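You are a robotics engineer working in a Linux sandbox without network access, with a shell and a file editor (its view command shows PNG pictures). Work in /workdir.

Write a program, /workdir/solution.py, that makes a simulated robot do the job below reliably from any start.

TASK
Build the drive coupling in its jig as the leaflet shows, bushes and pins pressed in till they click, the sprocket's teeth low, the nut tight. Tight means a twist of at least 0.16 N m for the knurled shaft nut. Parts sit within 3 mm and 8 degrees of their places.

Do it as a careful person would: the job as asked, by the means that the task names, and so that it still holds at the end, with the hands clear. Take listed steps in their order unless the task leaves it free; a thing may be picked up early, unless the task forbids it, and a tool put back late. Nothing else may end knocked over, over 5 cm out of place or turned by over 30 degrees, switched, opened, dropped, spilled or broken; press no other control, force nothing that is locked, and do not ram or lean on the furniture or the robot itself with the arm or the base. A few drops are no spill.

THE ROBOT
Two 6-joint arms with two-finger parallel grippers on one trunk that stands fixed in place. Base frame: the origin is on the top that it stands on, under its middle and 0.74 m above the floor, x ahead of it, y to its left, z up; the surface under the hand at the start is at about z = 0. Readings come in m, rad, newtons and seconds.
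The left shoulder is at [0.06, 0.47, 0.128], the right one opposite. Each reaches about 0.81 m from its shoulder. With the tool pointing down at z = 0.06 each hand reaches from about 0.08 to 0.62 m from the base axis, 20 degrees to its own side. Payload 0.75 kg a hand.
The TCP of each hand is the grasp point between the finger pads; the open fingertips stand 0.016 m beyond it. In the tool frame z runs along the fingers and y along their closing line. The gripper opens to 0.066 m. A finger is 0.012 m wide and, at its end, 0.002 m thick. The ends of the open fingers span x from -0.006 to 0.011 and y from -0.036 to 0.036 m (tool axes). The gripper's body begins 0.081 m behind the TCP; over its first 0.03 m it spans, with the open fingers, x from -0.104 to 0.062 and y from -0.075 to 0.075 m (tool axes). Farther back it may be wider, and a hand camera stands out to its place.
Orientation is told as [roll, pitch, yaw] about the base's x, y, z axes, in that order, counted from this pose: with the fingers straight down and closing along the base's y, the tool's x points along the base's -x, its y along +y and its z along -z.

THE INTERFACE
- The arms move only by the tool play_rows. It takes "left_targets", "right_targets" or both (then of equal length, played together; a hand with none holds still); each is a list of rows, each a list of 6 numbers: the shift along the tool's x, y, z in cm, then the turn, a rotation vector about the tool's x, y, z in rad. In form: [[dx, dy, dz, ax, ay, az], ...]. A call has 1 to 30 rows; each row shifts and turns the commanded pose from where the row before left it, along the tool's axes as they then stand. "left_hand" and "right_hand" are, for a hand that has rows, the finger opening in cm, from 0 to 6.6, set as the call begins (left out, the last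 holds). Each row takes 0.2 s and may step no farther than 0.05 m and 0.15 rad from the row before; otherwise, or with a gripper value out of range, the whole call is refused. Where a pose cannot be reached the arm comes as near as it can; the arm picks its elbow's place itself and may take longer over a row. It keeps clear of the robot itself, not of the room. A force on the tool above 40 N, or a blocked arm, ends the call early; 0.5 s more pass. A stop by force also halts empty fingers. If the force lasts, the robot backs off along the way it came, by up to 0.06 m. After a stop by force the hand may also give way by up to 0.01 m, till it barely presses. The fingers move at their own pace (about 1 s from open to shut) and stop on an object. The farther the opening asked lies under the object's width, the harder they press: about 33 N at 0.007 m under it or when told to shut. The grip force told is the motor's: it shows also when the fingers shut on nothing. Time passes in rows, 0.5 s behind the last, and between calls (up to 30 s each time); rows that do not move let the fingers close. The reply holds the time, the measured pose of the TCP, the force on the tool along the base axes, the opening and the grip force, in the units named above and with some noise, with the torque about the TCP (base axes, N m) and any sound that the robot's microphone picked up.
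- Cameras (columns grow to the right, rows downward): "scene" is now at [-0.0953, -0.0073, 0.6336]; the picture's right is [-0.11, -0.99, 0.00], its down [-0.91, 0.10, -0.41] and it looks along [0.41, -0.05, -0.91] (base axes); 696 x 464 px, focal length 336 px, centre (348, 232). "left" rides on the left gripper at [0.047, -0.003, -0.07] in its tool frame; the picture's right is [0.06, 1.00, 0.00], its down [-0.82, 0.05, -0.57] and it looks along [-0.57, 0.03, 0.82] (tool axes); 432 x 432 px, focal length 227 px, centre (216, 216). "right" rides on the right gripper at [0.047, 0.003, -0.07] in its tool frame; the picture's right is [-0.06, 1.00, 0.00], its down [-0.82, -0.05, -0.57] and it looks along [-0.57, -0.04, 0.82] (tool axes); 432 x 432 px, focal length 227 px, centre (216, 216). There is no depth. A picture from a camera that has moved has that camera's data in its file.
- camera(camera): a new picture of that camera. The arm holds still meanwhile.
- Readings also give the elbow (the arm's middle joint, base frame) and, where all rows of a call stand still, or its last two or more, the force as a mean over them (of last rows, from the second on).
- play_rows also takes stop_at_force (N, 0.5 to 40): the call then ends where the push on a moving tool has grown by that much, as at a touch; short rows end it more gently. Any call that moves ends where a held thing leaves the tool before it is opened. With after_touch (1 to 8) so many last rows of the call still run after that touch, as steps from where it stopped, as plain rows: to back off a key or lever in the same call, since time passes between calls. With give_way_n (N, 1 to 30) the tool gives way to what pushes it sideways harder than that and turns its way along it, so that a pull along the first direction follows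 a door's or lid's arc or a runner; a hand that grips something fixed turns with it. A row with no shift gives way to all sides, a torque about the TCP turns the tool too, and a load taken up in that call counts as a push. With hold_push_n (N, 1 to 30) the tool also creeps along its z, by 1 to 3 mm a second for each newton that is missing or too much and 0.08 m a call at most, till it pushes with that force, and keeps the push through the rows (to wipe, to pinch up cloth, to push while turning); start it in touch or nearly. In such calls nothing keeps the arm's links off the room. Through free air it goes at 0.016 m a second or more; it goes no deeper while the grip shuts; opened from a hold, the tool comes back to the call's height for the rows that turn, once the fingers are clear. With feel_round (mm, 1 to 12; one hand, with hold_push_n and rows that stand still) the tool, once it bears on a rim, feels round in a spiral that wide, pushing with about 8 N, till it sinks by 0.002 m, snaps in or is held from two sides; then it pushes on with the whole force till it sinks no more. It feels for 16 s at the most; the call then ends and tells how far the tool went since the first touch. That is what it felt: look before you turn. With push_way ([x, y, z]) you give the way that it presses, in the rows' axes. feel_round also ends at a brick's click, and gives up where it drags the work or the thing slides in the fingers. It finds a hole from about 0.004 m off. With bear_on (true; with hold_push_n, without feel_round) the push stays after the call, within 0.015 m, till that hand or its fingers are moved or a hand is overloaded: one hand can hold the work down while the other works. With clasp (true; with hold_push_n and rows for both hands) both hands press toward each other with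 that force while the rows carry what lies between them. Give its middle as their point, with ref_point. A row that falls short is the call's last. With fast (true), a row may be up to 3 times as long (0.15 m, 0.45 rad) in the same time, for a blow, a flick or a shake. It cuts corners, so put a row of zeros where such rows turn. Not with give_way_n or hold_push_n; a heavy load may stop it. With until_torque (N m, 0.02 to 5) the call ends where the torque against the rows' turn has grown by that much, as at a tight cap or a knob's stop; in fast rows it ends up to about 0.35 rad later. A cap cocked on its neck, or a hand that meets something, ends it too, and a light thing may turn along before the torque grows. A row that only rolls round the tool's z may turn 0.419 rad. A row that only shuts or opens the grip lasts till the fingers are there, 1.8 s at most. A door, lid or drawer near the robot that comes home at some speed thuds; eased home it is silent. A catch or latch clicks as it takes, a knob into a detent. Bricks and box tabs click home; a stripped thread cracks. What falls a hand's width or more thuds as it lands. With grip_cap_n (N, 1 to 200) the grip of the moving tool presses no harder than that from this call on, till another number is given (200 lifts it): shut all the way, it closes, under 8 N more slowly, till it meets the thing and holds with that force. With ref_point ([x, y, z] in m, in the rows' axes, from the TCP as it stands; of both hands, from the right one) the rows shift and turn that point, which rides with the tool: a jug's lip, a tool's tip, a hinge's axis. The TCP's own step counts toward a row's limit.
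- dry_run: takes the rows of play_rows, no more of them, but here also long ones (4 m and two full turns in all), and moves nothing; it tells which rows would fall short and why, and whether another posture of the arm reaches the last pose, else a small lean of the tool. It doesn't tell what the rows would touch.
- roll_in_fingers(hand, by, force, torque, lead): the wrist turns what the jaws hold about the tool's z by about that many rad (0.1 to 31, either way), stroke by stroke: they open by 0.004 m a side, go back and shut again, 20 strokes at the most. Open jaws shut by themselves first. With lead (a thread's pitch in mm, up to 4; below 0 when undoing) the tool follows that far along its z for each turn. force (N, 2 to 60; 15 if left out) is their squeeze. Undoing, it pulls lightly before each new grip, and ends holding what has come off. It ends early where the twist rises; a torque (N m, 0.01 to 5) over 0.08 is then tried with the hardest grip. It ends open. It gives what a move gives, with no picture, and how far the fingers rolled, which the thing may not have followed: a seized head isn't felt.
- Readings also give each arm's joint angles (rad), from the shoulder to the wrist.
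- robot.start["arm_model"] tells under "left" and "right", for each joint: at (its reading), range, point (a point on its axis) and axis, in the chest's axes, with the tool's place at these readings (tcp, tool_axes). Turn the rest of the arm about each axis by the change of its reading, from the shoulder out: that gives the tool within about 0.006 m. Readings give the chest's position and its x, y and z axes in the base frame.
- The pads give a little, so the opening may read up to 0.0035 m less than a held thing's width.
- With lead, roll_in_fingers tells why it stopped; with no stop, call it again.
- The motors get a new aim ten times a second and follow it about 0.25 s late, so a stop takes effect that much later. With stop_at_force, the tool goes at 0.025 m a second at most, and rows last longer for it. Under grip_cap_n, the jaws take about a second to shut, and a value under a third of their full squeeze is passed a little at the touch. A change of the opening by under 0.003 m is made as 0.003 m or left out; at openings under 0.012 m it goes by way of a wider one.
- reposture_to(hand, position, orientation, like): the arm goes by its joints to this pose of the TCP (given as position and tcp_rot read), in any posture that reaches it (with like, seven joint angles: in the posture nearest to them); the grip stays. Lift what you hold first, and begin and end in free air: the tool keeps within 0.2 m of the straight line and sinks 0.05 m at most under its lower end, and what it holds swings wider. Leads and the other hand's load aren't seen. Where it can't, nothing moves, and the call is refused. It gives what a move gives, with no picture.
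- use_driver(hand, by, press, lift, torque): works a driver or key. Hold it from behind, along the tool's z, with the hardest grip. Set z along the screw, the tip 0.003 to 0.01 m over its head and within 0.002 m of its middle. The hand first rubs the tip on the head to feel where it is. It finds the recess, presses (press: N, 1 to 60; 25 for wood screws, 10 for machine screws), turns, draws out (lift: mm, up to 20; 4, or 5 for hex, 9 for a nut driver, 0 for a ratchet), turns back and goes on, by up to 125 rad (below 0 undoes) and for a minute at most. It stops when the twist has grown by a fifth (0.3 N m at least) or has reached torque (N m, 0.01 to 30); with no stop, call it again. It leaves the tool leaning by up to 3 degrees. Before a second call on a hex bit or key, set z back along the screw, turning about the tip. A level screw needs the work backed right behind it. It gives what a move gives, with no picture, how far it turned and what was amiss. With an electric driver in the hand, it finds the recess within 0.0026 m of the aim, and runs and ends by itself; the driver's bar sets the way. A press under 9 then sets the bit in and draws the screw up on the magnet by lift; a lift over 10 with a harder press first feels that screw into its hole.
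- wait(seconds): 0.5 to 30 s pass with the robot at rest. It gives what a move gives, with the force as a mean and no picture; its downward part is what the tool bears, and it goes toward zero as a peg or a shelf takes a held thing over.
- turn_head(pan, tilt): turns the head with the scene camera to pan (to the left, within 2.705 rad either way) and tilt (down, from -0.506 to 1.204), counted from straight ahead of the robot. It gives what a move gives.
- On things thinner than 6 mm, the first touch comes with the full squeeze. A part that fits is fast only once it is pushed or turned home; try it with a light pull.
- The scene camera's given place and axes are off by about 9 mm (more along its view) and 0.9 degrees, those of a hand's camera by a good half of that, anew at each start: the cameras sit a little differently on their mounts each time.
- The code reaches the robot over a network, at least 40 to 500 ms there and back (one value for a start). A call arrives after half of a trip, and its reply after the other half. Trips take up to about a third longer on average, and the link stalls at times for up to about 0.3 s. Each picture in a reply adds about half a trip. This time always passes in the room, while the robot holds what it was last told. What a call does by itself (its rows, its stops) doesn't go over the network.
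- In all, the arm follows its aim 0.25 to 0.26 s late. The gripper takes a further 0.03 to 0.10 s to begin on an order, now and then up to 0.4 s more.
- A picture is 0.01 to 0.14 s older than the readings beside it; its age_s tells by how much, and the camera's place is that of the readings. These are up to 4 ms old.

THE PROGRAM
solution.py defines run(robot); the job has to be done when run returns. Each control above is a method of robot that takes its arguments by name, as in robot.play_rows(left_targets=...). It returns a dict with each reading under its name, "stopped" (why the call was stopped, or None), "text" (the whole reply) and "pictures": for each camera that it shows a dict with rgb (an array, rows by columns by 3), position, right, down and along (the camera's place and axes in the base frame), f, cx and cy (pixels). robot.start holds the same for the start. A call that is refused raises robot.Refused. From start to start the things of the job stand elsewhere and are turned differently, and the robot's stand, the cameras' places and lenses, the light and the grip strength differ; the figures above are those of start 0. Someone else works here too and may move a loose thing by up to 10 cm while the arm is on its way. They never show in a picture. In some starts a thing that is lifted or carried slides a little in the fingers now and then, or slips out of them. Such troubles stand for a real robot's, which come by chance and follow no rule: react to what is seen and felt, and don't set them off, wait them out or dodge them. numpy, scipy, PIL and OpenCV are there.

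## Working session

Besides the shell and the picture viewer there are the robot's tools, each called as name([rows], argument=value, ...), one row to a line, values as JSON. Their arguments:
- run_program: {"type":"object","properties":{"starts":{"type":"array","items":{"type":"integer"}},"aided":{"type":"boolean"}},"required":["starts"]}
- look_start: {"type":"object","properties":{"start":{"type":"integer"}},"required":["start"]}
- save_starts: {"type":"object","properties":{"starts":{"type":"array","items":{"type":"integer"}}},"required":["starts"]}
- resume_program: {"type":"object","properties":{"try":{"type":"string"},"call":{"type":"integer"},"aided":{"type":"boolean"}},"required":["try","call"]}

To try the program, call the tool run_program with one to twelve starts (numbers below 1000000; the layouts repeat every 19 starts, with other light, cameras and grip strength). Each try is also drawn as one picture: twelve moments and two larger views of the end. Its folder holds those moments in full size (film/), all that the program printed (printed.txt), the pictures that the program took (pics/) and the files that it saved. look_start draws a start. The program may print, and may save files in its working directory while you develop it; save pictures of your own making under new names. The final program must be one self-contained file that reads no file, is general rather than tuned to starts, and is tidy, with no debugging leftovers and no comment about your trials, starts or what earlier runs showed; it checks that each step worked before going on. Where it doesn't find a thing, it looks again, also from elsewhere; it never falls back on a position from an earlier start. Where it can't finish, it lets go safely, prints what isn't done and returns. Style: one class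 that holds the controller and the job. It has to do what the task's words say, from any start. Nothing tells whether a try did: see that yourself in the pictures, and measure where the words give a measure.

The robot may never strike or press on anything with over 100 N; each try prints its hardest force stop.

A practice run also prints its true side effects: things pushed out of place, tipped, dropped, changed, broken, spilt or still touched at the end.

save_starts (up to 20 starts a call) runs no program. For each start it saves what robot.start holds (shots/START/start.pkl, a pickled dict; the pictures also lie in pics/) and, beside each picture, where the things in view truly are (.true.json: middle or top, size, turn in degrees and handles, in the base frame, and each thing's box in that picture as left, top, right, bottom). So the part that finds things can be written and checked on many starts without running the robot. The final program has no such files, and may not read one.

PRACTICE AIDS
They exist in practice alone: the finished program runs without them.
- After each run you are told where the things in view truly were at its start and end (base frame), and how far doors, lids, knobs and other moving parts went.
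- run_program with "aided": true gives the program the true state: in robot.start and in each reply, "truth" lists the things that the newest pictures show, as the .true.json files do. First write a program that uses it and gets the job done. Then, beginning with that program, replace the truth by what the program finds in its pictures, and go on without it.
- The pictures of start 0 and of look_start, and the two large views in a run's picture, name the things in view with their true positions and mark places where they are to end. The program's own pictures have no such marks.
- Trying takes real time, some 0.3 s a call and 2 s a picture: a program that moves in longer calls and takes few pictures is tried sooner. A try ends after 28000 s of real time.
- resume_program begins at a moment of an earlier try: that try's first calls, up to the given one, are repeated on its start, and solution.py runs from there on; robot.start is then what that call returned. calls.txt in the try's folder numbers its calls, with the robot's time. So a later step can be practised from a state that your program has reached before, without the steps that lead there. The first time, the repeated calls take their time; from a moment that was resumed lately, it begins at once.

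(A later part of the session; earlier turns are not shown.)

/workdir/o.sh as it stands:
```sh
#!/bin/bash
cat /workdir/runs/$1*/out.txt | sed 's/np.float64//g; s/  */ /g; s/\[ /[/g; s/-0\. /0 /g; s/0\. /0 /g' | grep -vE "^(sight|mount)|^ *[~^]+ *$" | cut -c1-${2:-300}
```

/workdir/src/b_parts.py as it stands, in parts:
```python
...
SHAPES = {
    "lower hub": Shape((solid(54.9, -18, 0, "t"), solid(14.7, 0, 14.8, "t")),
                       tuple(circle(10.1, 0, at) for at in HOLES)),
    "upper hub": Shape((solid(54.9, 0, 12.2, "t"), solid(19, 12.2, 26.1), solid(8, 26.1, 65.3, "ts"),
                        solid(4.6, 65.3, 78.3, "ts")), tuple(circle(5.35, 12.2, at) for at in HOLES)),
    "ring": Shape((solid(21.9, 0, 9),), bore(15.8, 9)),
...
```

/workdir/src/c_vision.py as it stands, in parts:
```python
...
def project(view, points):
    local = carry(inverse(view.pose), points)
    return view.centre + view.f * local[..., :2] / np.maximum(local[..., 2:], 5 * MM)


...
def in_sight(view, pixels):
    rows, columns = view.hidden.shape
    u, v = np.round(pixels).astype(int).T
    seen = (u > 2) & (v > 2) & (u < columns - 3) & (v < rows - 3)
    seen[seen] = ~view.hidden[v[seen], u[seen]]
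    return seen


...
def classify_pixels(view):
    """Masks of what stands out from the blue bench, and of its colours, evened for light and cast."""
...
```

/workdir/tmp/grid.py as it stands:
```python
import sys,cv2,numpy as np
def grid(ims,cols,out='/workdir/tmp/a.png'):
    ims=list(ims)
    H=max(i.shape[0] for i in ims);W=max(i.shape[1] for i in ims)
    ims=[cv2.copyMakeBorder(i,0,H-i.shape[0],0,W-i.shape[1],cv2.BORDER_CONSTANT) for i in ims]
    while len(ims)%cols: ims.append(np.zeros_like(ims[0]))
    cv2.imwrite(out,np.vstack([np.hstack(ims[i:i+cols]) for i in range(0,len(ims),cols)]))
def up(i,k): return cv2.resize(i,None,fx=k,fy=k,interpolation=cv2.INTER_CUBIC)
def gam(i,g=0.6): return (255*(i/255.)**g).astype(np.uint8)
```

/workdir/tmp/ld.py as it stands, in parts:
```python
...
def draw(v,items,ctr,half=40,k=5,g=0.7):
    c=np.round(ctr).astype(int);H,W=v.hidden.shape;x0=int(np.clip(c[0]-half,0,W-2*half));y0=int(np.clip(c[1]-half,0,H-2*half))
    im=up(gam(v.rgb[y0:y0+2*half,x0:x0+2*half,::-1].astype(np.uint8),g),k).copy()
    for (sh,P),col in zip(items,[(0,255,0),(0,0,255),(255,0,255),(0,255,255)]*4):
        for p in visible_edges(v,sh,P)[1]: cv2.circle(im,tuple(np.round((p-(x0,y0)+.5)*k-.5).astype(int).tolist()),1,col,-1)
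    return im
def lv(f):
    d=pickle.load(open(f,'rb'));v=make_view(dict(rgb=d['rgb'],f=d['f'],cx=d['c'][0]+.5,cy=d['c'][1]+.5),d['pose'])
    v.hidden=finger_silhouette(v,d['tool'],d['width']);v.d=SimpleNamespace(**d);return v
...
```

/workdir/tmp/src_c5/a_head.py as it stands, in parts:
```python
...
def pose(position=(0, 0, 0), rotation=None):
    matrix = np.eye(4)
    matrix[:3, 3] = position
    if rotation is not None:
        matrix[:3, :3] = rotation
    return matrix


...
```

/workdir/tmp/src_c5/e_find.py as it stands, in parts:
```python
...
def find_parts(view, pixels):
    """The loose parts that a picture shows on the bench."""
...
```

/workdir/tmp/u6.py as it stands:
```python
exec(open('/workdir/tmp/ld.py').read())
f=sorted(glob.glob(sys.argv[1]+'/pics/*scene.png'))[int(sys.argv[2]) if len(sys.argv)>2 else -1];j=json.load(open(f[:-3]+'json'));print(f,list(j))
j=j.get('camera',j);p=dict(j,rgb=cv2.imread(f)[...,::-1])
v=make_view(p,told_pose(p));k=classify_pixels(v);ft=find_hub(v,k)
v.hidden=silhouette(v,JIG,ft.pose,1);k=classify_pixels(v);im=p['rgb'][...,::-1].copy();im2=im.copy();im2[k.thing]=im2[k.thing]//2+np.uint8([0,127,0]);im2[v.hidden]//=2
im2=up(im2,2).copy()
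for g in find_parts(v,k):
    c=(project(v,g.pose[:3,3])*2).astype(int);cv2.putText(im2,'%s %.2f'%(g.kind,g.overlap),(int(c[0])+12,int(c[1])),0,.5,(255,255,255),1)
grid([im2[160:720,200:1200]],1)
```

```bash
cd /workdir; python3 tmp/sum.py 029_start 150 | grep -v "out of reach" | uniq -c | cut -c6-170 | head -210
```

```text
 1 ===== 029_start14
 1 ## bush left cost 0.0 lean 0 [0.4 0.11] ov 0.80 cpu 0.3
 1   measure 249 FAIL [0.4 0.11]
 1   Setback: the bush is not where it was.
 1   SEARCH bush 254 271 [([0.47, 0.13])]
 1 ## bush left cost 0.2 lean 0 [0.47 0.13] ov 0.90 cpu 0.3
 1   held 291 q 0.38 [0.7 0 -0.8 -0.1 2.4 1.4]
 1 ## pin right cost 1.0 lean 22 [0.37 -0.06] ov 0.82 cpu 0.2
 1   Setback: the pin has to be taken another way.
 1 ## pin right cost 1.0 lean 0 [0.48 -0.1 ] ov 0.77 ('put', ([0.
 1   held 507 q 0.53 [0.3 0.2 -3.6 0 5.4 0.2]
 1 ## pin left cost 0.9 lean 30 [0.2 -0.17] ov 0.85 cpu 0.3
 1   held 536 q 0.48 [-0.9 -0.3 -0.9 0 -0.2 0.4]
 1 ## pin right cost 1.1 lean 13 [0.36 -0.06] ov 0.82 ('put', ([0
 1   [591 play_rows] stopped in row 5 (right hand): the held thing left the tool; the commanded pose is now the measured one
 1   Setback: the right arm was stopped: stopped in row 5 (right hand): the held thing left the tool; the commanded pose is now the measured one.
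 1 ## pin right cost 1.2 lean 30 [0.34 -0.07] ov 0.90 cpu 0.1
 1   Setback: the pin has to be taken another way.
 1 ## pin right cost 1.8 lean 35 [0.34 -0.07] ov 0.90 cpu 0.1
 1   held 621 q 0.69 [5. 0.6 6.5 0 12.4 -0.8]
 1 ## bearing left cost 2.0 lean 0 [0.46 0.07] ov 0.89 cpu 0.2
 1   SEARCH collar 713 744 [([0.45, -0.14])]
 1 ## nut left cost 1.3 lean 0 [0.19 0.12] ov 0.93 cpu 0.1
 1   NUT n 75 base 0.12 [-0.02 0.02 0.06 0.12 0.06 0.05 0.18 0.24] tip 0.7 Fz 16.3 hub yaw -1
 1   The coupling is built and its nut is tight.
 1   last == 14 call 1020
 1 ===== 029_start3
 1 ## ring left cost 1.2 lean 15 [0.11 0.19] ov 0.97 cpu 5.1
 1   HOME 69 True 5 (-0.5 -0.5 5.0 F10,-19,1) (0.8 -0.4 4.8 F-7,11,-2) (1.2 -1.2 5.5 F2,-2,2) (-0.0 -0.3 4.9 F-4,6,-1) (0.5 0.4 4.8 F0,1,-0)
 1   feel 75 12 (0.0 -1.5 5.0 F-1) (-0.3 1.6 3.1 F-2) (0.3 -0.1 2.8 F0) (0.5 -0.1 2.0 F-0) w 0.0429 lean 0.3
 1   HOME 84 True 5 (1.2 1.0 4.2 F10,-19,1) (0.3 0.2 2.1 F-1,3,-2) (-0.1 -0.3 2.0 F-6,10,-2) (0.5 0.8 2.8 F-9,16,-4) (-0.4 0.1 3.5 F-1,2,-1)
 1   feel 90 12 (0.2 -0.3 4.5 F1) (-0.6 1.1 3.4 F-3) (0.2 0.0 1.0 F-1) (0.9 -1.1 1.5 F2) w 0.0429 lean 0.6
 1 ## bush right cost 0.5 lean 15 [0.45 0 ] ov 0.73 cpu 6.8
 1   held 327 q 0.72 [3.7 -0.2 1.4 0.6 -0.7 -0.2]
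 1 ## pin right cost 0.8 lean 0 [0.32 -0.35] ov 0.88 ('put', ([0.
 1   held 472 q 0.57 [0.4 1.5 -4. 0 3.8 1.7]
 1 ## pin left cost 0.8 lean 30 [0.2 -0.13] ov 0.82 cpu 0.4
 1   HOME 505 True 5 (-2.3 3.2 -0.4 F1,-1,2) (-3.6 4.1 1.6 F10,-8,-2) (-0.3 2.4 1.9 F4,-2,-4) (1.4 -0.3 3.7 F3,-3,2) (0.8 -0.0 3.6 F-0,0,-1)
 1   feel 511 12 (-0.5 -0.4 5.2 F-1) (0.7 -0.3 2.9 F-0) (-1.3 0.6 1.8 F-2) (0.3 -0.0 1.7 F-0) w 0.0156 lean 0.8
 1   HOME 523 True 5 (-0.5 1.5 3.2 F2,-1,3) (-0.8 1.7 2.7 F1,-1,2) (-1.2 1.9 1.8 F0,2,3) (0.4 0.1 3.9 F-1,2,2) (-0.4 0.7 2.7 F0,0,-1)
 1   feel 528 11 (-0.1 0.7 5.5 F-1) (-0.8 -1.3 5.6 F0) (-0.1 0.4 4.6 F1) (1.7 0.1 4.5 F2) w 0.0156 lean 1.1
 1   HOME 539 True 5 (-0.9 1.6 1.9 F0,-3,3) (-0.1 -0.6 2.9 F1,-3,0) (-0.2 -1.1 2.4 F1,-3,2) (0.3 0.6 1.9 F-0,2,1) (0.2 0.7 1.5 F2,-6,1)
 1   feel 544 11 (-0.5 0.6 2.9 F0) (0.2 0.1 1.8 F1) (0.4 -0.7 1.4 F1) (0.9 -0.5 1.8 F2) w 0.0156 lean 0.7
 1   Setback: the pin does not go in.
 1   PUT BACK 546
 1 ## pin right cost 0.9 lean 30 [0.26 0.03] ov 0.76 cpu 0.2
 2   Setback: no pin is in reach.
 1   SEARCH pin 700 744 [([0.51, -0.29])]
 1 ## pin right cost 2.1 lean 30 [0.51 -0.29] ov 0.88 cpu 0.1
 1   Setback: the pin has to be taken another way.
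 1 ## bearing right cost 1.5 lean 0 [0.35 -0.19] ov 0.86 cpu 0.2
 1   measure 810 FAIL [0.35 -0.19]
 1   Setback: the bearing is not where it was.
 1 ## collar left cost 1.3 lean 15 [0.4 0.04] ov 0.91 cpu 4.2
 1   feel 882 9 (-0.5 0.3 -0.8 F-4) (0.8 -1.2 -0.0 F2) (0.6 -0.8 -0.5 F6) (-0.8 0.8 0.1 F-6) w 0.0234 lean 0.3
 1   feel 895 9 (0.4 -1.2 1.6 F4) (-0.8 1.2 2.7 F-6) (-1.8 -0.8 -0.1 F-0) (0.8 0.4 0.3 F-0) w 0.0234 lean 0.7
 1   Setback: the collar cannot be brought to its place as it is held.
 1   PUT BACK 897
 1 ## nut right cost 4.7 lean 0 [0.48 -0.09] ov 0.92 cpu 0.1
 1   NUT n 73 base 0.14 [-0.01 -0.02 -0.02 -0.01 0.06 0.12 0.2 0.25] tip 4.5 Fz 15.6 hub yaw -0
 1   The coupling is built and its nut is tight.
 1   last == 14 call 1179
 1 ===== 029_start38
 1 ## pin left cost 1.2 lean 15 [0.4 0.08] ov 0.84 ('put', ([0.16
 1   held 586 q 0.65 [-1.1 0.3 4.1 0 -3.9 -0.1]
 1 ## nut right cost 1.3 lean 0 [0.32 -0.45] ov 0.89 cpu 0.1
 1   measure 783 q 0.85 [-17. 5.3 0.5 0 ]
 1   NUT n 75 base 0.12 [-0.03 0.02 0.01 0.13 0.15 0.09 0.2 0.36] tip 3.5 Fz 18.6 hub yaw -1
 1   The coupling is built and its nut is tight.
 1   last == 14 call 967
 1 ===== 029_start43
 1 ## bush right cost 0.1 lean 0 [0.23 0.03] ov 0.75 cpu 0.9
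 1   held 148 q 0.41 [-0.2 0.2 -0.2 -0.1 0.3 1. ]
 1 ## pin right cost 2.0 lean 30 [0.3 -0.24] ov 0.78 cpu 0.4
 1   Setback: the pin has to be taken another way.
 1 ## pin right cost 0.8 lean 15 [0.48 -0.33] ov 0.78 ('put', ([0
 1   held 522 q 0.52 [-0.3 1.2 -3.7 0 4. 1.2]
 1 ## nut left cost 1.3 lean 0 [0.16 -0.02] ov 0.94 cpu 0.1
 1   NUT n 73 base 0.15 [0.02 0.03 0.02 0.02 0 0.1 0.15 0.26] tip 5.0 Fz 18.3 hub yaw 1
 1   The coupling is built and its nut is tight.
 1   last == 14 call 937
 1 ===== 029_start44
 1 ## pin right cost 1.1 lean 17 [0.3 -0.25] ov 0.92 ('put', ([0.
 1   Setback: the pin has to be taken another way.
 1 ## pin right cost 3.2 lean 30 [0.06 0.1 ] ov 0.90 cpu 0.3
 1   HOME 559 True 14 (0.2 1.4 1.0 F2,8,2) (-0.2 0.2 1.1 F-3,-15,1) (-0.3 0.4 1.2 F-3,-13,2) (-0.2 0.4 1.2 F-1,-3,4) (-0.3 0.5 1.2 F0,-4,5) (-0.2 0.3 1.2 F
 1 ## pin right cost 1.9 lean 33 [-0.12 -0.11] ov 0.91 ('put', ([
 1   HOME 618 True 9 (0.3 0.6 5.2 F1,-1,3) (-1.4 1.5 4.3 F-0,-1,3) (-0.9 0.6 2.7 F0,-3,8) (-0.8 0.6 2.6 F4,-8,8) (-1.1 0.6 2.6 F4,-8,14) (-0.9 0.6 2.6 F-0,
 1   held 621 q 0.53 [1.6 0.1 -4.5 0 4.7 0 ]
 1 ## bearing right cost 1.7 lean 0 [0.27 -0.02] ov 0.87 cpu 0.3
 1   held 705 q 0.81 [-0.2 0.1 -0.3 0.2 -4.3 -0.2]
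 1 ## nut right cost 1.3 lean 0 [0.15 -0.19] ov 0.93 cpu 0.1
 1   NUT n 77 base 0.17 [0.04 0.1 0.18 0.12 0.12 0.05 0.24 0.25] tip 2.1 Fz 11.5 hub yaw 0
 1   The coupling is built and its nut is tight.
 1   last == 14 call 979
 1 ===== 029_start46
 1 ## ring left cost 1.5 lean 0 [0.22 0.23] ov 0.91 cpu 0.3
 1   [56 play_rows] stopped in row 5 (left hand): the held thing left the tool; the commanded pose is now the measured one
 1   Setback: the left arm was stopped: stopped in row 5 (left hand): the held thing left the tool; the commanded pose is now the measured one.
 1 ## bush left cost 0.0 lean 0 [0.4 0.23] ov 0.80 cpu 0.3
 1   held 279 q 0.38 [-0.6 -0.5 0.8 0.2 -0.2 0 ]
 1 ## pin right cost 1.8 lean 22 [0.44 -0.23] ov 0.72 cpu 0.3
 1   Setback: the pin has to be taken another way.
 1 ## pin right cost 1.2 lean 0 [0.36 -0.05] ov 0.86 ('put', ([0.
 1   [485 play_rows] stopped in row 5 (right hand): the held thing left the tool; the commanded pose is now the measured one
 1   Setback: the right arm was stopped: stopped in row 5 (right hand): the held thing left the tool; the commanded pose is now the measured one.
 1 ## sprocket right cost 0.2 lean 15 [0.08 -0.22] ov 0.90 cpu 0.
 1   measure 740 q 0.58 [-0.1 -0.1 0.9 -0.1]
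 1 ## nut left cost 1.3 lean 0 [0.12 -0.06] ov 0.95 cpu 0.1
 1   HOME 1501 False 0
 1   NUT n 154 base 0.14 [0.13 0.22 0.11 0.08 0.13 0.06 0.1 0.05] tip 13.9 Fz -5.5 hub yaw 1
 1   File "solution.py", line 868, in play
 1   self.reply = self.robot.play_rows(**{hand + "_targets": rows[first:first + 30]}, **options)
 1   File "solution.py", line 1757, in call
 1   if s.n > 1500 or False: raise RuntimeError('too long')
 1   RuntimeError: too long
 1   last == 13 call 794
 1 ===== 029_start47
 1 ## bearing left cost 1.8 lean 15 [0.26 -0.12] ov 0.87 cpu 5.7
 1   HOME 597 True 8 (2.1 1.5 8.5 F1,-2,-4) (0.4 -0.7 9.5 F-6,16,0) (0.7 -1.8 8.7 F-0,0,3) (0.3 -1.2 6.0 F-3,9,2) (1.4 -1.1 4.8 F-1,1,3) (-0.2 1.3 4.1 F-6,
 1   held 600 q 0.69 [0.8 -0.1 3.4 0.3 0.1 -1.3]
 1   SEARCH collar 629 634 [([0.45, 0.06])]
 1 ## nut left cost 1.3 lean 0 [0.21 -0.02] ov 0.94 cpu 0.1
 1   measure 764 FAIL [0.21 -0.02]
 1   Setback: the nut is not where it was.
 1 ## nut left cost 1.4 lean 0 [0.24 0.01] ov 0.96 cpu 0.1
 1   NUT n 74 base 0.14 [0.03 0.01 0.01 -0.03 0.1 0.06 0.13 0.23] tip 2.6 Fz 17.7 hub yaw 2
 1   The coupling is built and its nut is tight.
 1   last == 14 call 949
 1 ===== 029_start50
 1 ## nut left cost 1.3 lean 0 [0.16 -0.02] ov 0.93 cpu 0.1
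 1   NUT n 77 base 0.17 [0.04 0.12 0.12 0.2 0.2 0.12 0.16 0.22] tip -0.4 Fz 16.6 hub yaw -0
 1   The coupling is built and its nut is tight.
 1   last == 14 call 939
 1 ===== 029_start51
 1 ## pin left cost 1.1 lean 22 [0.33 0.03] ov 0.94 cpu 0.6
 1   Setback: the pin has to be taken another way.
 1 ## pin right cost 1.0 lean 0 [0.36 -0.32] ov 0.87 ('put', ([0.
 1   measure 331 q 0.76 [16.6 -10.7 0 -1.3]
 1 ## pin left cost 0.9 lean 30 [0.4 -0.08] ov 0.76 cpu 0.6
 1   inspect 396 q 0.94 rise 7.3 [-0.8 0.1 6.3 0.5 -1. 0 ]
 1 ## pin right cost 1.3 lean 0 [0.39 -0.21] ov 0.87 ('put', ([0.
 1   measure 413 q 0.65 [14.9 -4.3 0.1 0.7]
 1   Setback: the pin has to be taken another way.
 1 ## pin left cost 0.8 lean 30 [0.2 -0.16] ov 0.81 cpu 0.3
 1   inspect 559 q 0.97 rise 7.6 [0.5 -0.6 7.4 -0.6 -1.4 0 ]
 1 ## nut right cost 0.7 lean 15 [0.25 -0.27] ov 0.83 ('put', ([0
 1   held 790 q 0.49 [0.2 0.1 -1. 0 -2.3 -0.3]
 1 ## nut left cost 1.3 lean 0 [0.12 -0.06] ov 0.95 cpu 0.1
 1   NUT n 76 base 0.15 [0 -0.02 0.05 0.05 0.12 0.17 0.22 0.23] tip 2.5 Fz 14.4 hub yaw 2
 1   The coupling is built and its nut is tight.
 1   last == 14 call 982
 1 ===== 029_start53
 1 ## upper hub left cost 0.0 lean 0 [0.22 0.34] ov 0.97 cpu 0.1
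 1   measure 295 FAIL [0.22 0.34]
 1   Setback: the upper hub is not where it was.
 4   Setback: no upper hub is in sight.
 1   Not fitted: 1 x upper hub, 4 x pin, 1 x bearing, 1 x collar, 1 x sprocket, 1 x nut.
 1   last == 05 call 290
 1 ===== 029_start54
 1 ## ring left cost 1.5 lean 0 [0.16 0.21] ov 0.98 cpu 0.3
 1   held 59 q 0.78 [0.7 -0.1 4.5 -0.2 3.4 0 ]
 1 ## bush left cost 0.1 lean 15 [0.18 0.41] ov 0.90 cpu 4.7
 1   SEARCH bush 240 251 [([0.36, 0.16])]
 1 ## pin left cost 0.8 lean 0 [0.27 0.26] ov 0.87 ('put', ([0.08
 1   held 413 q 0.76 [-2.6 1. 6.1 -0.1 -1.1 0.7]
 1 ## pin left cost 1.0 lean 30 [0.32 0.16] ov 0.89 cpu 0.1
 1   [597 play_rows] stopped in row 5 (left hand): the held thing left the tool; the commanded pose is now the measured one
 1   Setback: the left arm was stopped: stopped in row 5 (left hand): the held thing left the tool; the commanded pose is now the measured one.
 1 ## nut left cost 2.8 lean 0 [0.1 0.06] ov 0.95 cpu 0.1
 1   Setback: the nut has to be taken another way.
 1 ## nut left cost 2.4 lean 0 [0.1 0.06] ov 0.95 cpu 0.1
 1   NUT n 142 base 0.13 [0.09 0.21 0.16 0.13 0.11 0.12 0.16 0.13] tip 4.7 Fz 20.7 hub yaw -0
 1   File "solution.py", line 868, in play
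 1   self.reply = self.robot.play_rows(**{hand + "_targets": rows[first:first + 30]}, **options)
 1   File "solution.py", line 1757, in call
 1   if s.n > 1500 or False: raise RuntimeError('too long')
 1   RuntimeError: too long
 1   last == 13 call 780
 1 ===== 029_start56
 1 ## bush left cost 0.0 lean 0 [0.42 0.16] ov 0.74 cpu 0.5
 1   measure 186 FAIL [0.42 0.16]
 1   Setback: the bush is not where it was.
 1 ## bush left cost 0.0 lean 0 [0.1 0.16] ov 0.84 cpu 0.4
 1   SEARCH bush 238 251 [([0.49, 0.16])]
 1 ## bush left cost 0.2 lean 0 [0.49 0.16] ov 0.94 cpu 0.2
 1   held 272 q 0.49 [0.5 0.2 -0.6 0 0.1 -1. ]
 1 ## pin right cost 1.0 lean 30 [0.34 -0.32] ov 0.88 cpu 0.4
 1   HOME 436 True 4 (-0.5 -1.5 3.3 F8,7,-3) (1.0 -0.2 3.7 F5,3,3) (-0.5 0.1 4.2 F-3,-2,1) (-0.2 -0.0 3.9 F3,3,1)
 1   feel 442 11 (-0.1 -0.0 4.2 F2) (-1.5 0.2 3.6 F-0) (-0.4 0.8 1.4 F0) (0.2 -0.0 0.4 F1) w 0.0156 lean 1.1
 1   HOME 455 True 6 (-0.1 0.3 4.0 F1,4,3) (-1.1 -0.4 2.6 F-0,3,3) (-0.7 -0.4 2.5 F-1,-0,3) (-0.2 1.6 3.8 F0,-1,1) (0.2 1.3 3.9 F-1,-1,0) (-0.4 0.6 2.9 F1,
 1   feel 460 12 (-0.4 0.4 5.0 F1) (-0.4 0.8 4.8 F2) (-0.2 -0.7 3.5 F0) (0.3 0.4 3.2 F1) w 0.0156 lean 1.3
 1 ## bearing right cost 1.1 lean 15 [0.56 -0.27] ov 0.90 cpu 4.7
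 1   Setback: the bearing cannot be brought to its place as it is held.
 1   PUT BACK 665
 1 ## nut left cost 2.0 lean 0 [0.47 0.07] ov 0.90 cpu 0.1
 1   NUT n 73 base 0.16 [0 -0.01 -0.02 -0.01 0.03 0.03 0.16 0.27] tip 2.6 Fz 13.0 hub yaw 1
 1   The coupling is built and its nut is tight.
 1   last == 14 call 979
```

```bash
cd /workdir; for r in 38 43 50; do echo == $r; tail -n 3 runs/029_start$r/nut.txt | cut -c1-700; done; echo == 46; sed -n '6,12p' runs/029_start46/nut.txt | cut -c1-500; echo == 54;  sed -n '6,12p' runs/029_start54/nut.txt | cut -c1-500
```

```text
== 38
G7.8 0.13/7.5/0 0.13/7.1/0 0.12/6.4/3
G8.4 0.13/8.1/14 0.12/8.0/14 0.13/7.9/14 0.11/7.9/13 0.11/7.8/21 0.12/7.8/20 0.12/7.8/21 0.12/7.8/17 0.11/7.7/17 0.12/7.6/16 0.14/7.6/20 0.13/7.5/19 0.13/7.5/19 0.13/7.4/19 0.12/7.4/19 0.13/7.4/20 0.12/7.3/20 0.14/7.3/21 0.11/7.3/19 0.15/7.3/14 0.15/7.3/20 0.15/7.2/16 0.13/7.2/20 0.10/7.1/17 0.15/7.1/20 0.09/7.0/21 0.10/7.0/20 0.09/6.9/19 0.16/6.8/20 0.10/6.6/14 0.16/6.6/16 0.12/6.6/19 0.11/6.5/16 0.11/6.5/20 0.15/6.4/14 0.10/6.4/20 0.15/6.3/20 0.11/6.3/20 0.12/6.3/15 0.11/6.3/14 0.11/6.2/16 0.10/6.2/19 0.13/6.2/20 0.16/6.0/13 0.11/6.0/19
G7.6 0.14/7.4/20 0.08/7.3/21 0.13/7.2/14 0.13/7.2/20 0.14/7.2/20 0.13/7.1/20 0.09/7.1/17 0.14/7.1/14 0.13/7.1/20 0.25/7.0/12 0.27/6.6/20 0.21/4.9/18 0.32/4.0/17 0.48/3.5/19
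== 43
G7.4 0.12/7.2/1 0.16/6.5/5 0.16/5.9/7
G6.6 0.16/6.3/21 0.12/6.2/13 0.12/6.2/14 0.11/6.2/20 0.15/6.1/12 0.17/6.1/13 0.17/6.0/12 0.16/5.9/21 0.16/5.8/13 0.10/5.8/15 0.14/5.7/18 0.12/5.5/20 0.14/5.4/12 0.14/5.4/12 0.15/5.2/12 0.13/5.2/16 0.14/5.1/17 0.15/5.0/14 0.14/4.9/13 0.16/4.8/18 0.18/4.8/14 0.16/4.7/17 0.18/4.7/14 0.16/4.6/17 0.17/4.5/19 0.16/4.5/12 0.15/4.5/16 0.16/4.3/19 0.15/4.2/11 0.11/4.1/13 0.16/4.0/11 0.12/4.0/12 0.15/3.8/18 0.13/3.8/15 0.13/3.7/16 0.14/3.7/13 0.13/3.6/13 0.11/3.5/12 0.13/3.4/17 0.12/3.4/17 0.19/3.3/20 0.14/3.3/17 0.12/3.2/19 0.12/3.2/17 0.12/3.2/14 0.15/3.1/18
G8.0 0.12/6.9/14 0.15/6.8/19 0.15/6.7/20 0.17/6.5/20 0.18/6.4/19 0.17/6.4/19 0.17/6.3/20 0.15/6.2/12 0.25/6.1/12 0.30/6.0/19 0.41/5.0/18
== 50
G7.9 0.18/7.0/15 0.17/6.9/18 0.13/6.8/18 0.14/6.8/18 0.18/6.7/18 0.16/6.7/18 0.19/6.7/20 0.17/6.5/18 0.14/6.5/18 0.16/6.5/19 0.17/6.4/19 0.13/6.4/18 0.14/6.3/20 0.12/6.2/15 0.15/6.2/19 0.16/6.2/14 0.17/6.1/15 0.18/6.1/14 0.14/6.1/17 0.18/6.0/14 0.13/6.0/18 0.15/6.0/18 0.19/5.7/16 0.14/4.2/15 0.16/3.8/16 0.14/3.5/17 0.17/3.4/12 0.14/3.4/12 0.16/3.3/16 0.14/3.3/12 0.15/3.2/12 0.16/3.2/12 0.16/3.1/14 0.12/3.0/13 0.14/3.0/12 0.17/2.9/16 0.14/2.8/11 0.14/2.7/16 0.20/2.7/16 0.20/2.6/13 0.16/2.5/16 0.15/2.5/12 0.16/2.5/10 0.17/2.4/11 0.17/2.3/10 0.19/2.2/15 0.12/2.2/11
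G6.5 0.17/5.4/16 0.13/5.4/18 0.14/5.3/18 0.18/5.2/15 0.19/5.1/15 0.18/5.0/18 0.20/4.8/15 0.28/4.5/17 0.29/3.9/17 0.37/3.5/16 0.37/2.4/14 0.28/1.0/14
G8.7 0.32/1.4/18 0.39/-0.4/17
== 46
G9.0 0.14/9.0/20 0.11/8.9/15 0.14/8.8/16 0.16/8.7/19 0.14/8.7/19 0.14/8.4/19 0.14/8.3/18 0.15/8.2/15 0.18/8.2/15 0.14/8.1/14 0.15/8.0/15 0.16/7.9/20 0.18/7.9/14 0.17/8.0/16 0.15/8.0/13 0.16/7.9/13 0.14/7.8/20 0.13/7.8/15 0.15/7.7/15 0.14/7.7/14 0.13/7.6/18 0.17/7.5/14 0.13/7.5/16 0.14/7.4/19 0.12/7.4/14 0.14/7.3/18 0.13/7.0/18 0.12/7.0/16 0.14/6.9/14 0.12/6.8/14 0.15/6.8/16 0.15/6.8/18 0.14/6.8/18 0.14/6.7/15 0.16/6.6/14 0.13/6.6/15 0.15/6.5/16 0.12/6.5/16 0.04/6.3/17 0.16/6.2/18 0.14/6.2/15 0.1
G6.7 0.10/6.2/18 0.13/5.9/18 0.16/5.8/16 0.13/5.7/16 0.13/5.6/18 0.12/5.5/17 0.14/5.4/18 0.11/5.4/19 0.16/5.2/18 0.13/4.7/15 0.30/4.3/17 0.35/3.7/12 0.36/3.3/14 0.32/2.2/14 0.23/0.6/10
G9.0 0.24/2.9/17 0.21/0.2/15
G8.6 0.23/3.3/18 0.14/0.5/16
G7.6 0.26/2.3/17 0.18/-0.1/18
G7.7 0.26/0.2/17
G7.6 0.27/1.4/18 0.34/-0.5/18
== 54
G6.8 0.13/5.4/17 0.09/5.2/18 0.12/5.1/19 0.11/4.9/17 0.12/4.8/19 0.09/4.8/16 0.15/4.7/15 0.15/4.7/16 0.12/4.6/17 0.11/4.6/16 0.10/4.5/15 0.15/4.3/16 0.16/4.3/14 0.13/4.2/15 0.08/4.1/19 0.10/4.0/14 0.10/4.0/19 0.12/3.7/19 0.12/3.7/18 0.12/3.7/16 0.13/3.6/17 0.14/3.7/15 0.10/3.6/16 0.15/3.6/16 0.10/3.5/16 0.13/3.4/16 0.13/3.5/17 0.13/3.3/16 0.12/3.3/14 0.11/3.3/16 0.15/3.2/14 0.12/3.1/18 0.13/3.1/18 0.10/3.0/18 0.10/2.9/14 0.18/2.9/16 0.12/2.8/16 0.16/2.7/16 0.09/2.6/17 0.14/2.6/16 0.11/2.5/13 0.1
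G7.0 0.12/5.1/15 0.13/4.9/16 0.13/4.8/15 0.15/4.8/16 0.09/4.7/15 0.13/4.6/13 0.08/4.6/13 0.10/4.6/14 0.18/4.6/16 0.28/4.1/17 0.27/3.7/15 0.34/2.8/12 0.32/2.6/14 0.33/1.3/13
G8.6 0.21/1.8/18 0.25/-0.4/14
G8.4 0.16/3.4/19 0.13/0.8/16
G8.7 0.18/1.3/20 0.23/-0.5/15
G7.0 0.19/0.1/17
G8.1 0.21/0.7/19
```

```bash
cd /workdir; python3 tmp/u6.py runs/029_start53 -1 >/dev/null; cp tmp/a.png tmp/b.png; cat > tmp/q4.py <<'E'
exec(open('/workdir/tmp/ld.py').read())
run=sys.argv[1];a,b=map(int,sys.argv[2:4]);X=np.array([float(x) for x in sys.argv[4:6]]+[0.007]);ims=[]
for f in sorted(glob.glob(f'runs/{run}/v/*.pkl')):
    n=int(f[-8:-4])
    if not a<=n<=b: continue
    v=lv(f);p=project(v,X)
    if not in_sight(v,p[None])[0] or np.linalg.norm(v.pose[:2,3]-X[:2])>.25: continue
    ps=[q for q in find_parts(v,classify_pixels(v)) if np.linalg.norm(q.pose[:2,3]-X[:2])<.05]
    print(n,v.d.hand,v.pose[:3,3],[(q.kind,round(q.overlap,2),q.whole) for q in ps])
    im=draw(v,[(SHAPES[q.kind],q.pose) for q in ps],p,216,.7);m=classify_pixels(v).thing;v.rgb=np.dstack([m*255.]*3)
    ims+=[im,draw(v,[],p,216,.7)]
grid(ims[:8],4)
a=cv2.imread('tmp/a.png');b=cv2.imread('tmp/b.png');b=cv2.resize(b,(a.shape[1],int(b.shape[0]*a.shape[1]/b.shape[1])));cv2.imwrite('tmp/a.png',np.vstack([a,b]))
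E
python3 tmp/q4.py 029_start53 290 400 0.184 0.396; for r in 029_start14 029_start46 029_start54 028_start18; do ./o.sh $r 120 | grep -B3 "^ \[.*left the tool" | grep -E "grip|HOME"; done
```

```text
295 left [0.18 0.37 0.18] [('upper hub', np.float64(0.93), np.False_)]
303 left [0.15 0.37 0.21] [('upper hub', np.float64(0.99), np.False_)]
305 left [0.11 0.43 0.21] []
307 left [0.05 0.35 0.21] []
325 left [0.21 0.47 0.21] [('upper hub', np.float64(0.89), np.False_)]
360 left [0.15 0.37 0.21] [('upper hub', np.float64(0.99), np.False_)]
362 left [0.11 0.43 0.21] []
364 left [0.11 0.42 0.21] []
 grip 590 0.0155 32.6 tip z 2.7
 grip 53 0.043 31.3 tip z 0.5
 grip 484 0.0155 31.4 tip z 3.4
 grip 596 0.0154 33.0 tip z 3.2
 grip 56 0.0427 31.9 tip z 0.7
 grip 75 0.0427 32.3 tip z 0.6
 grip 631 0.0155 31.8 tip z 3.4
```

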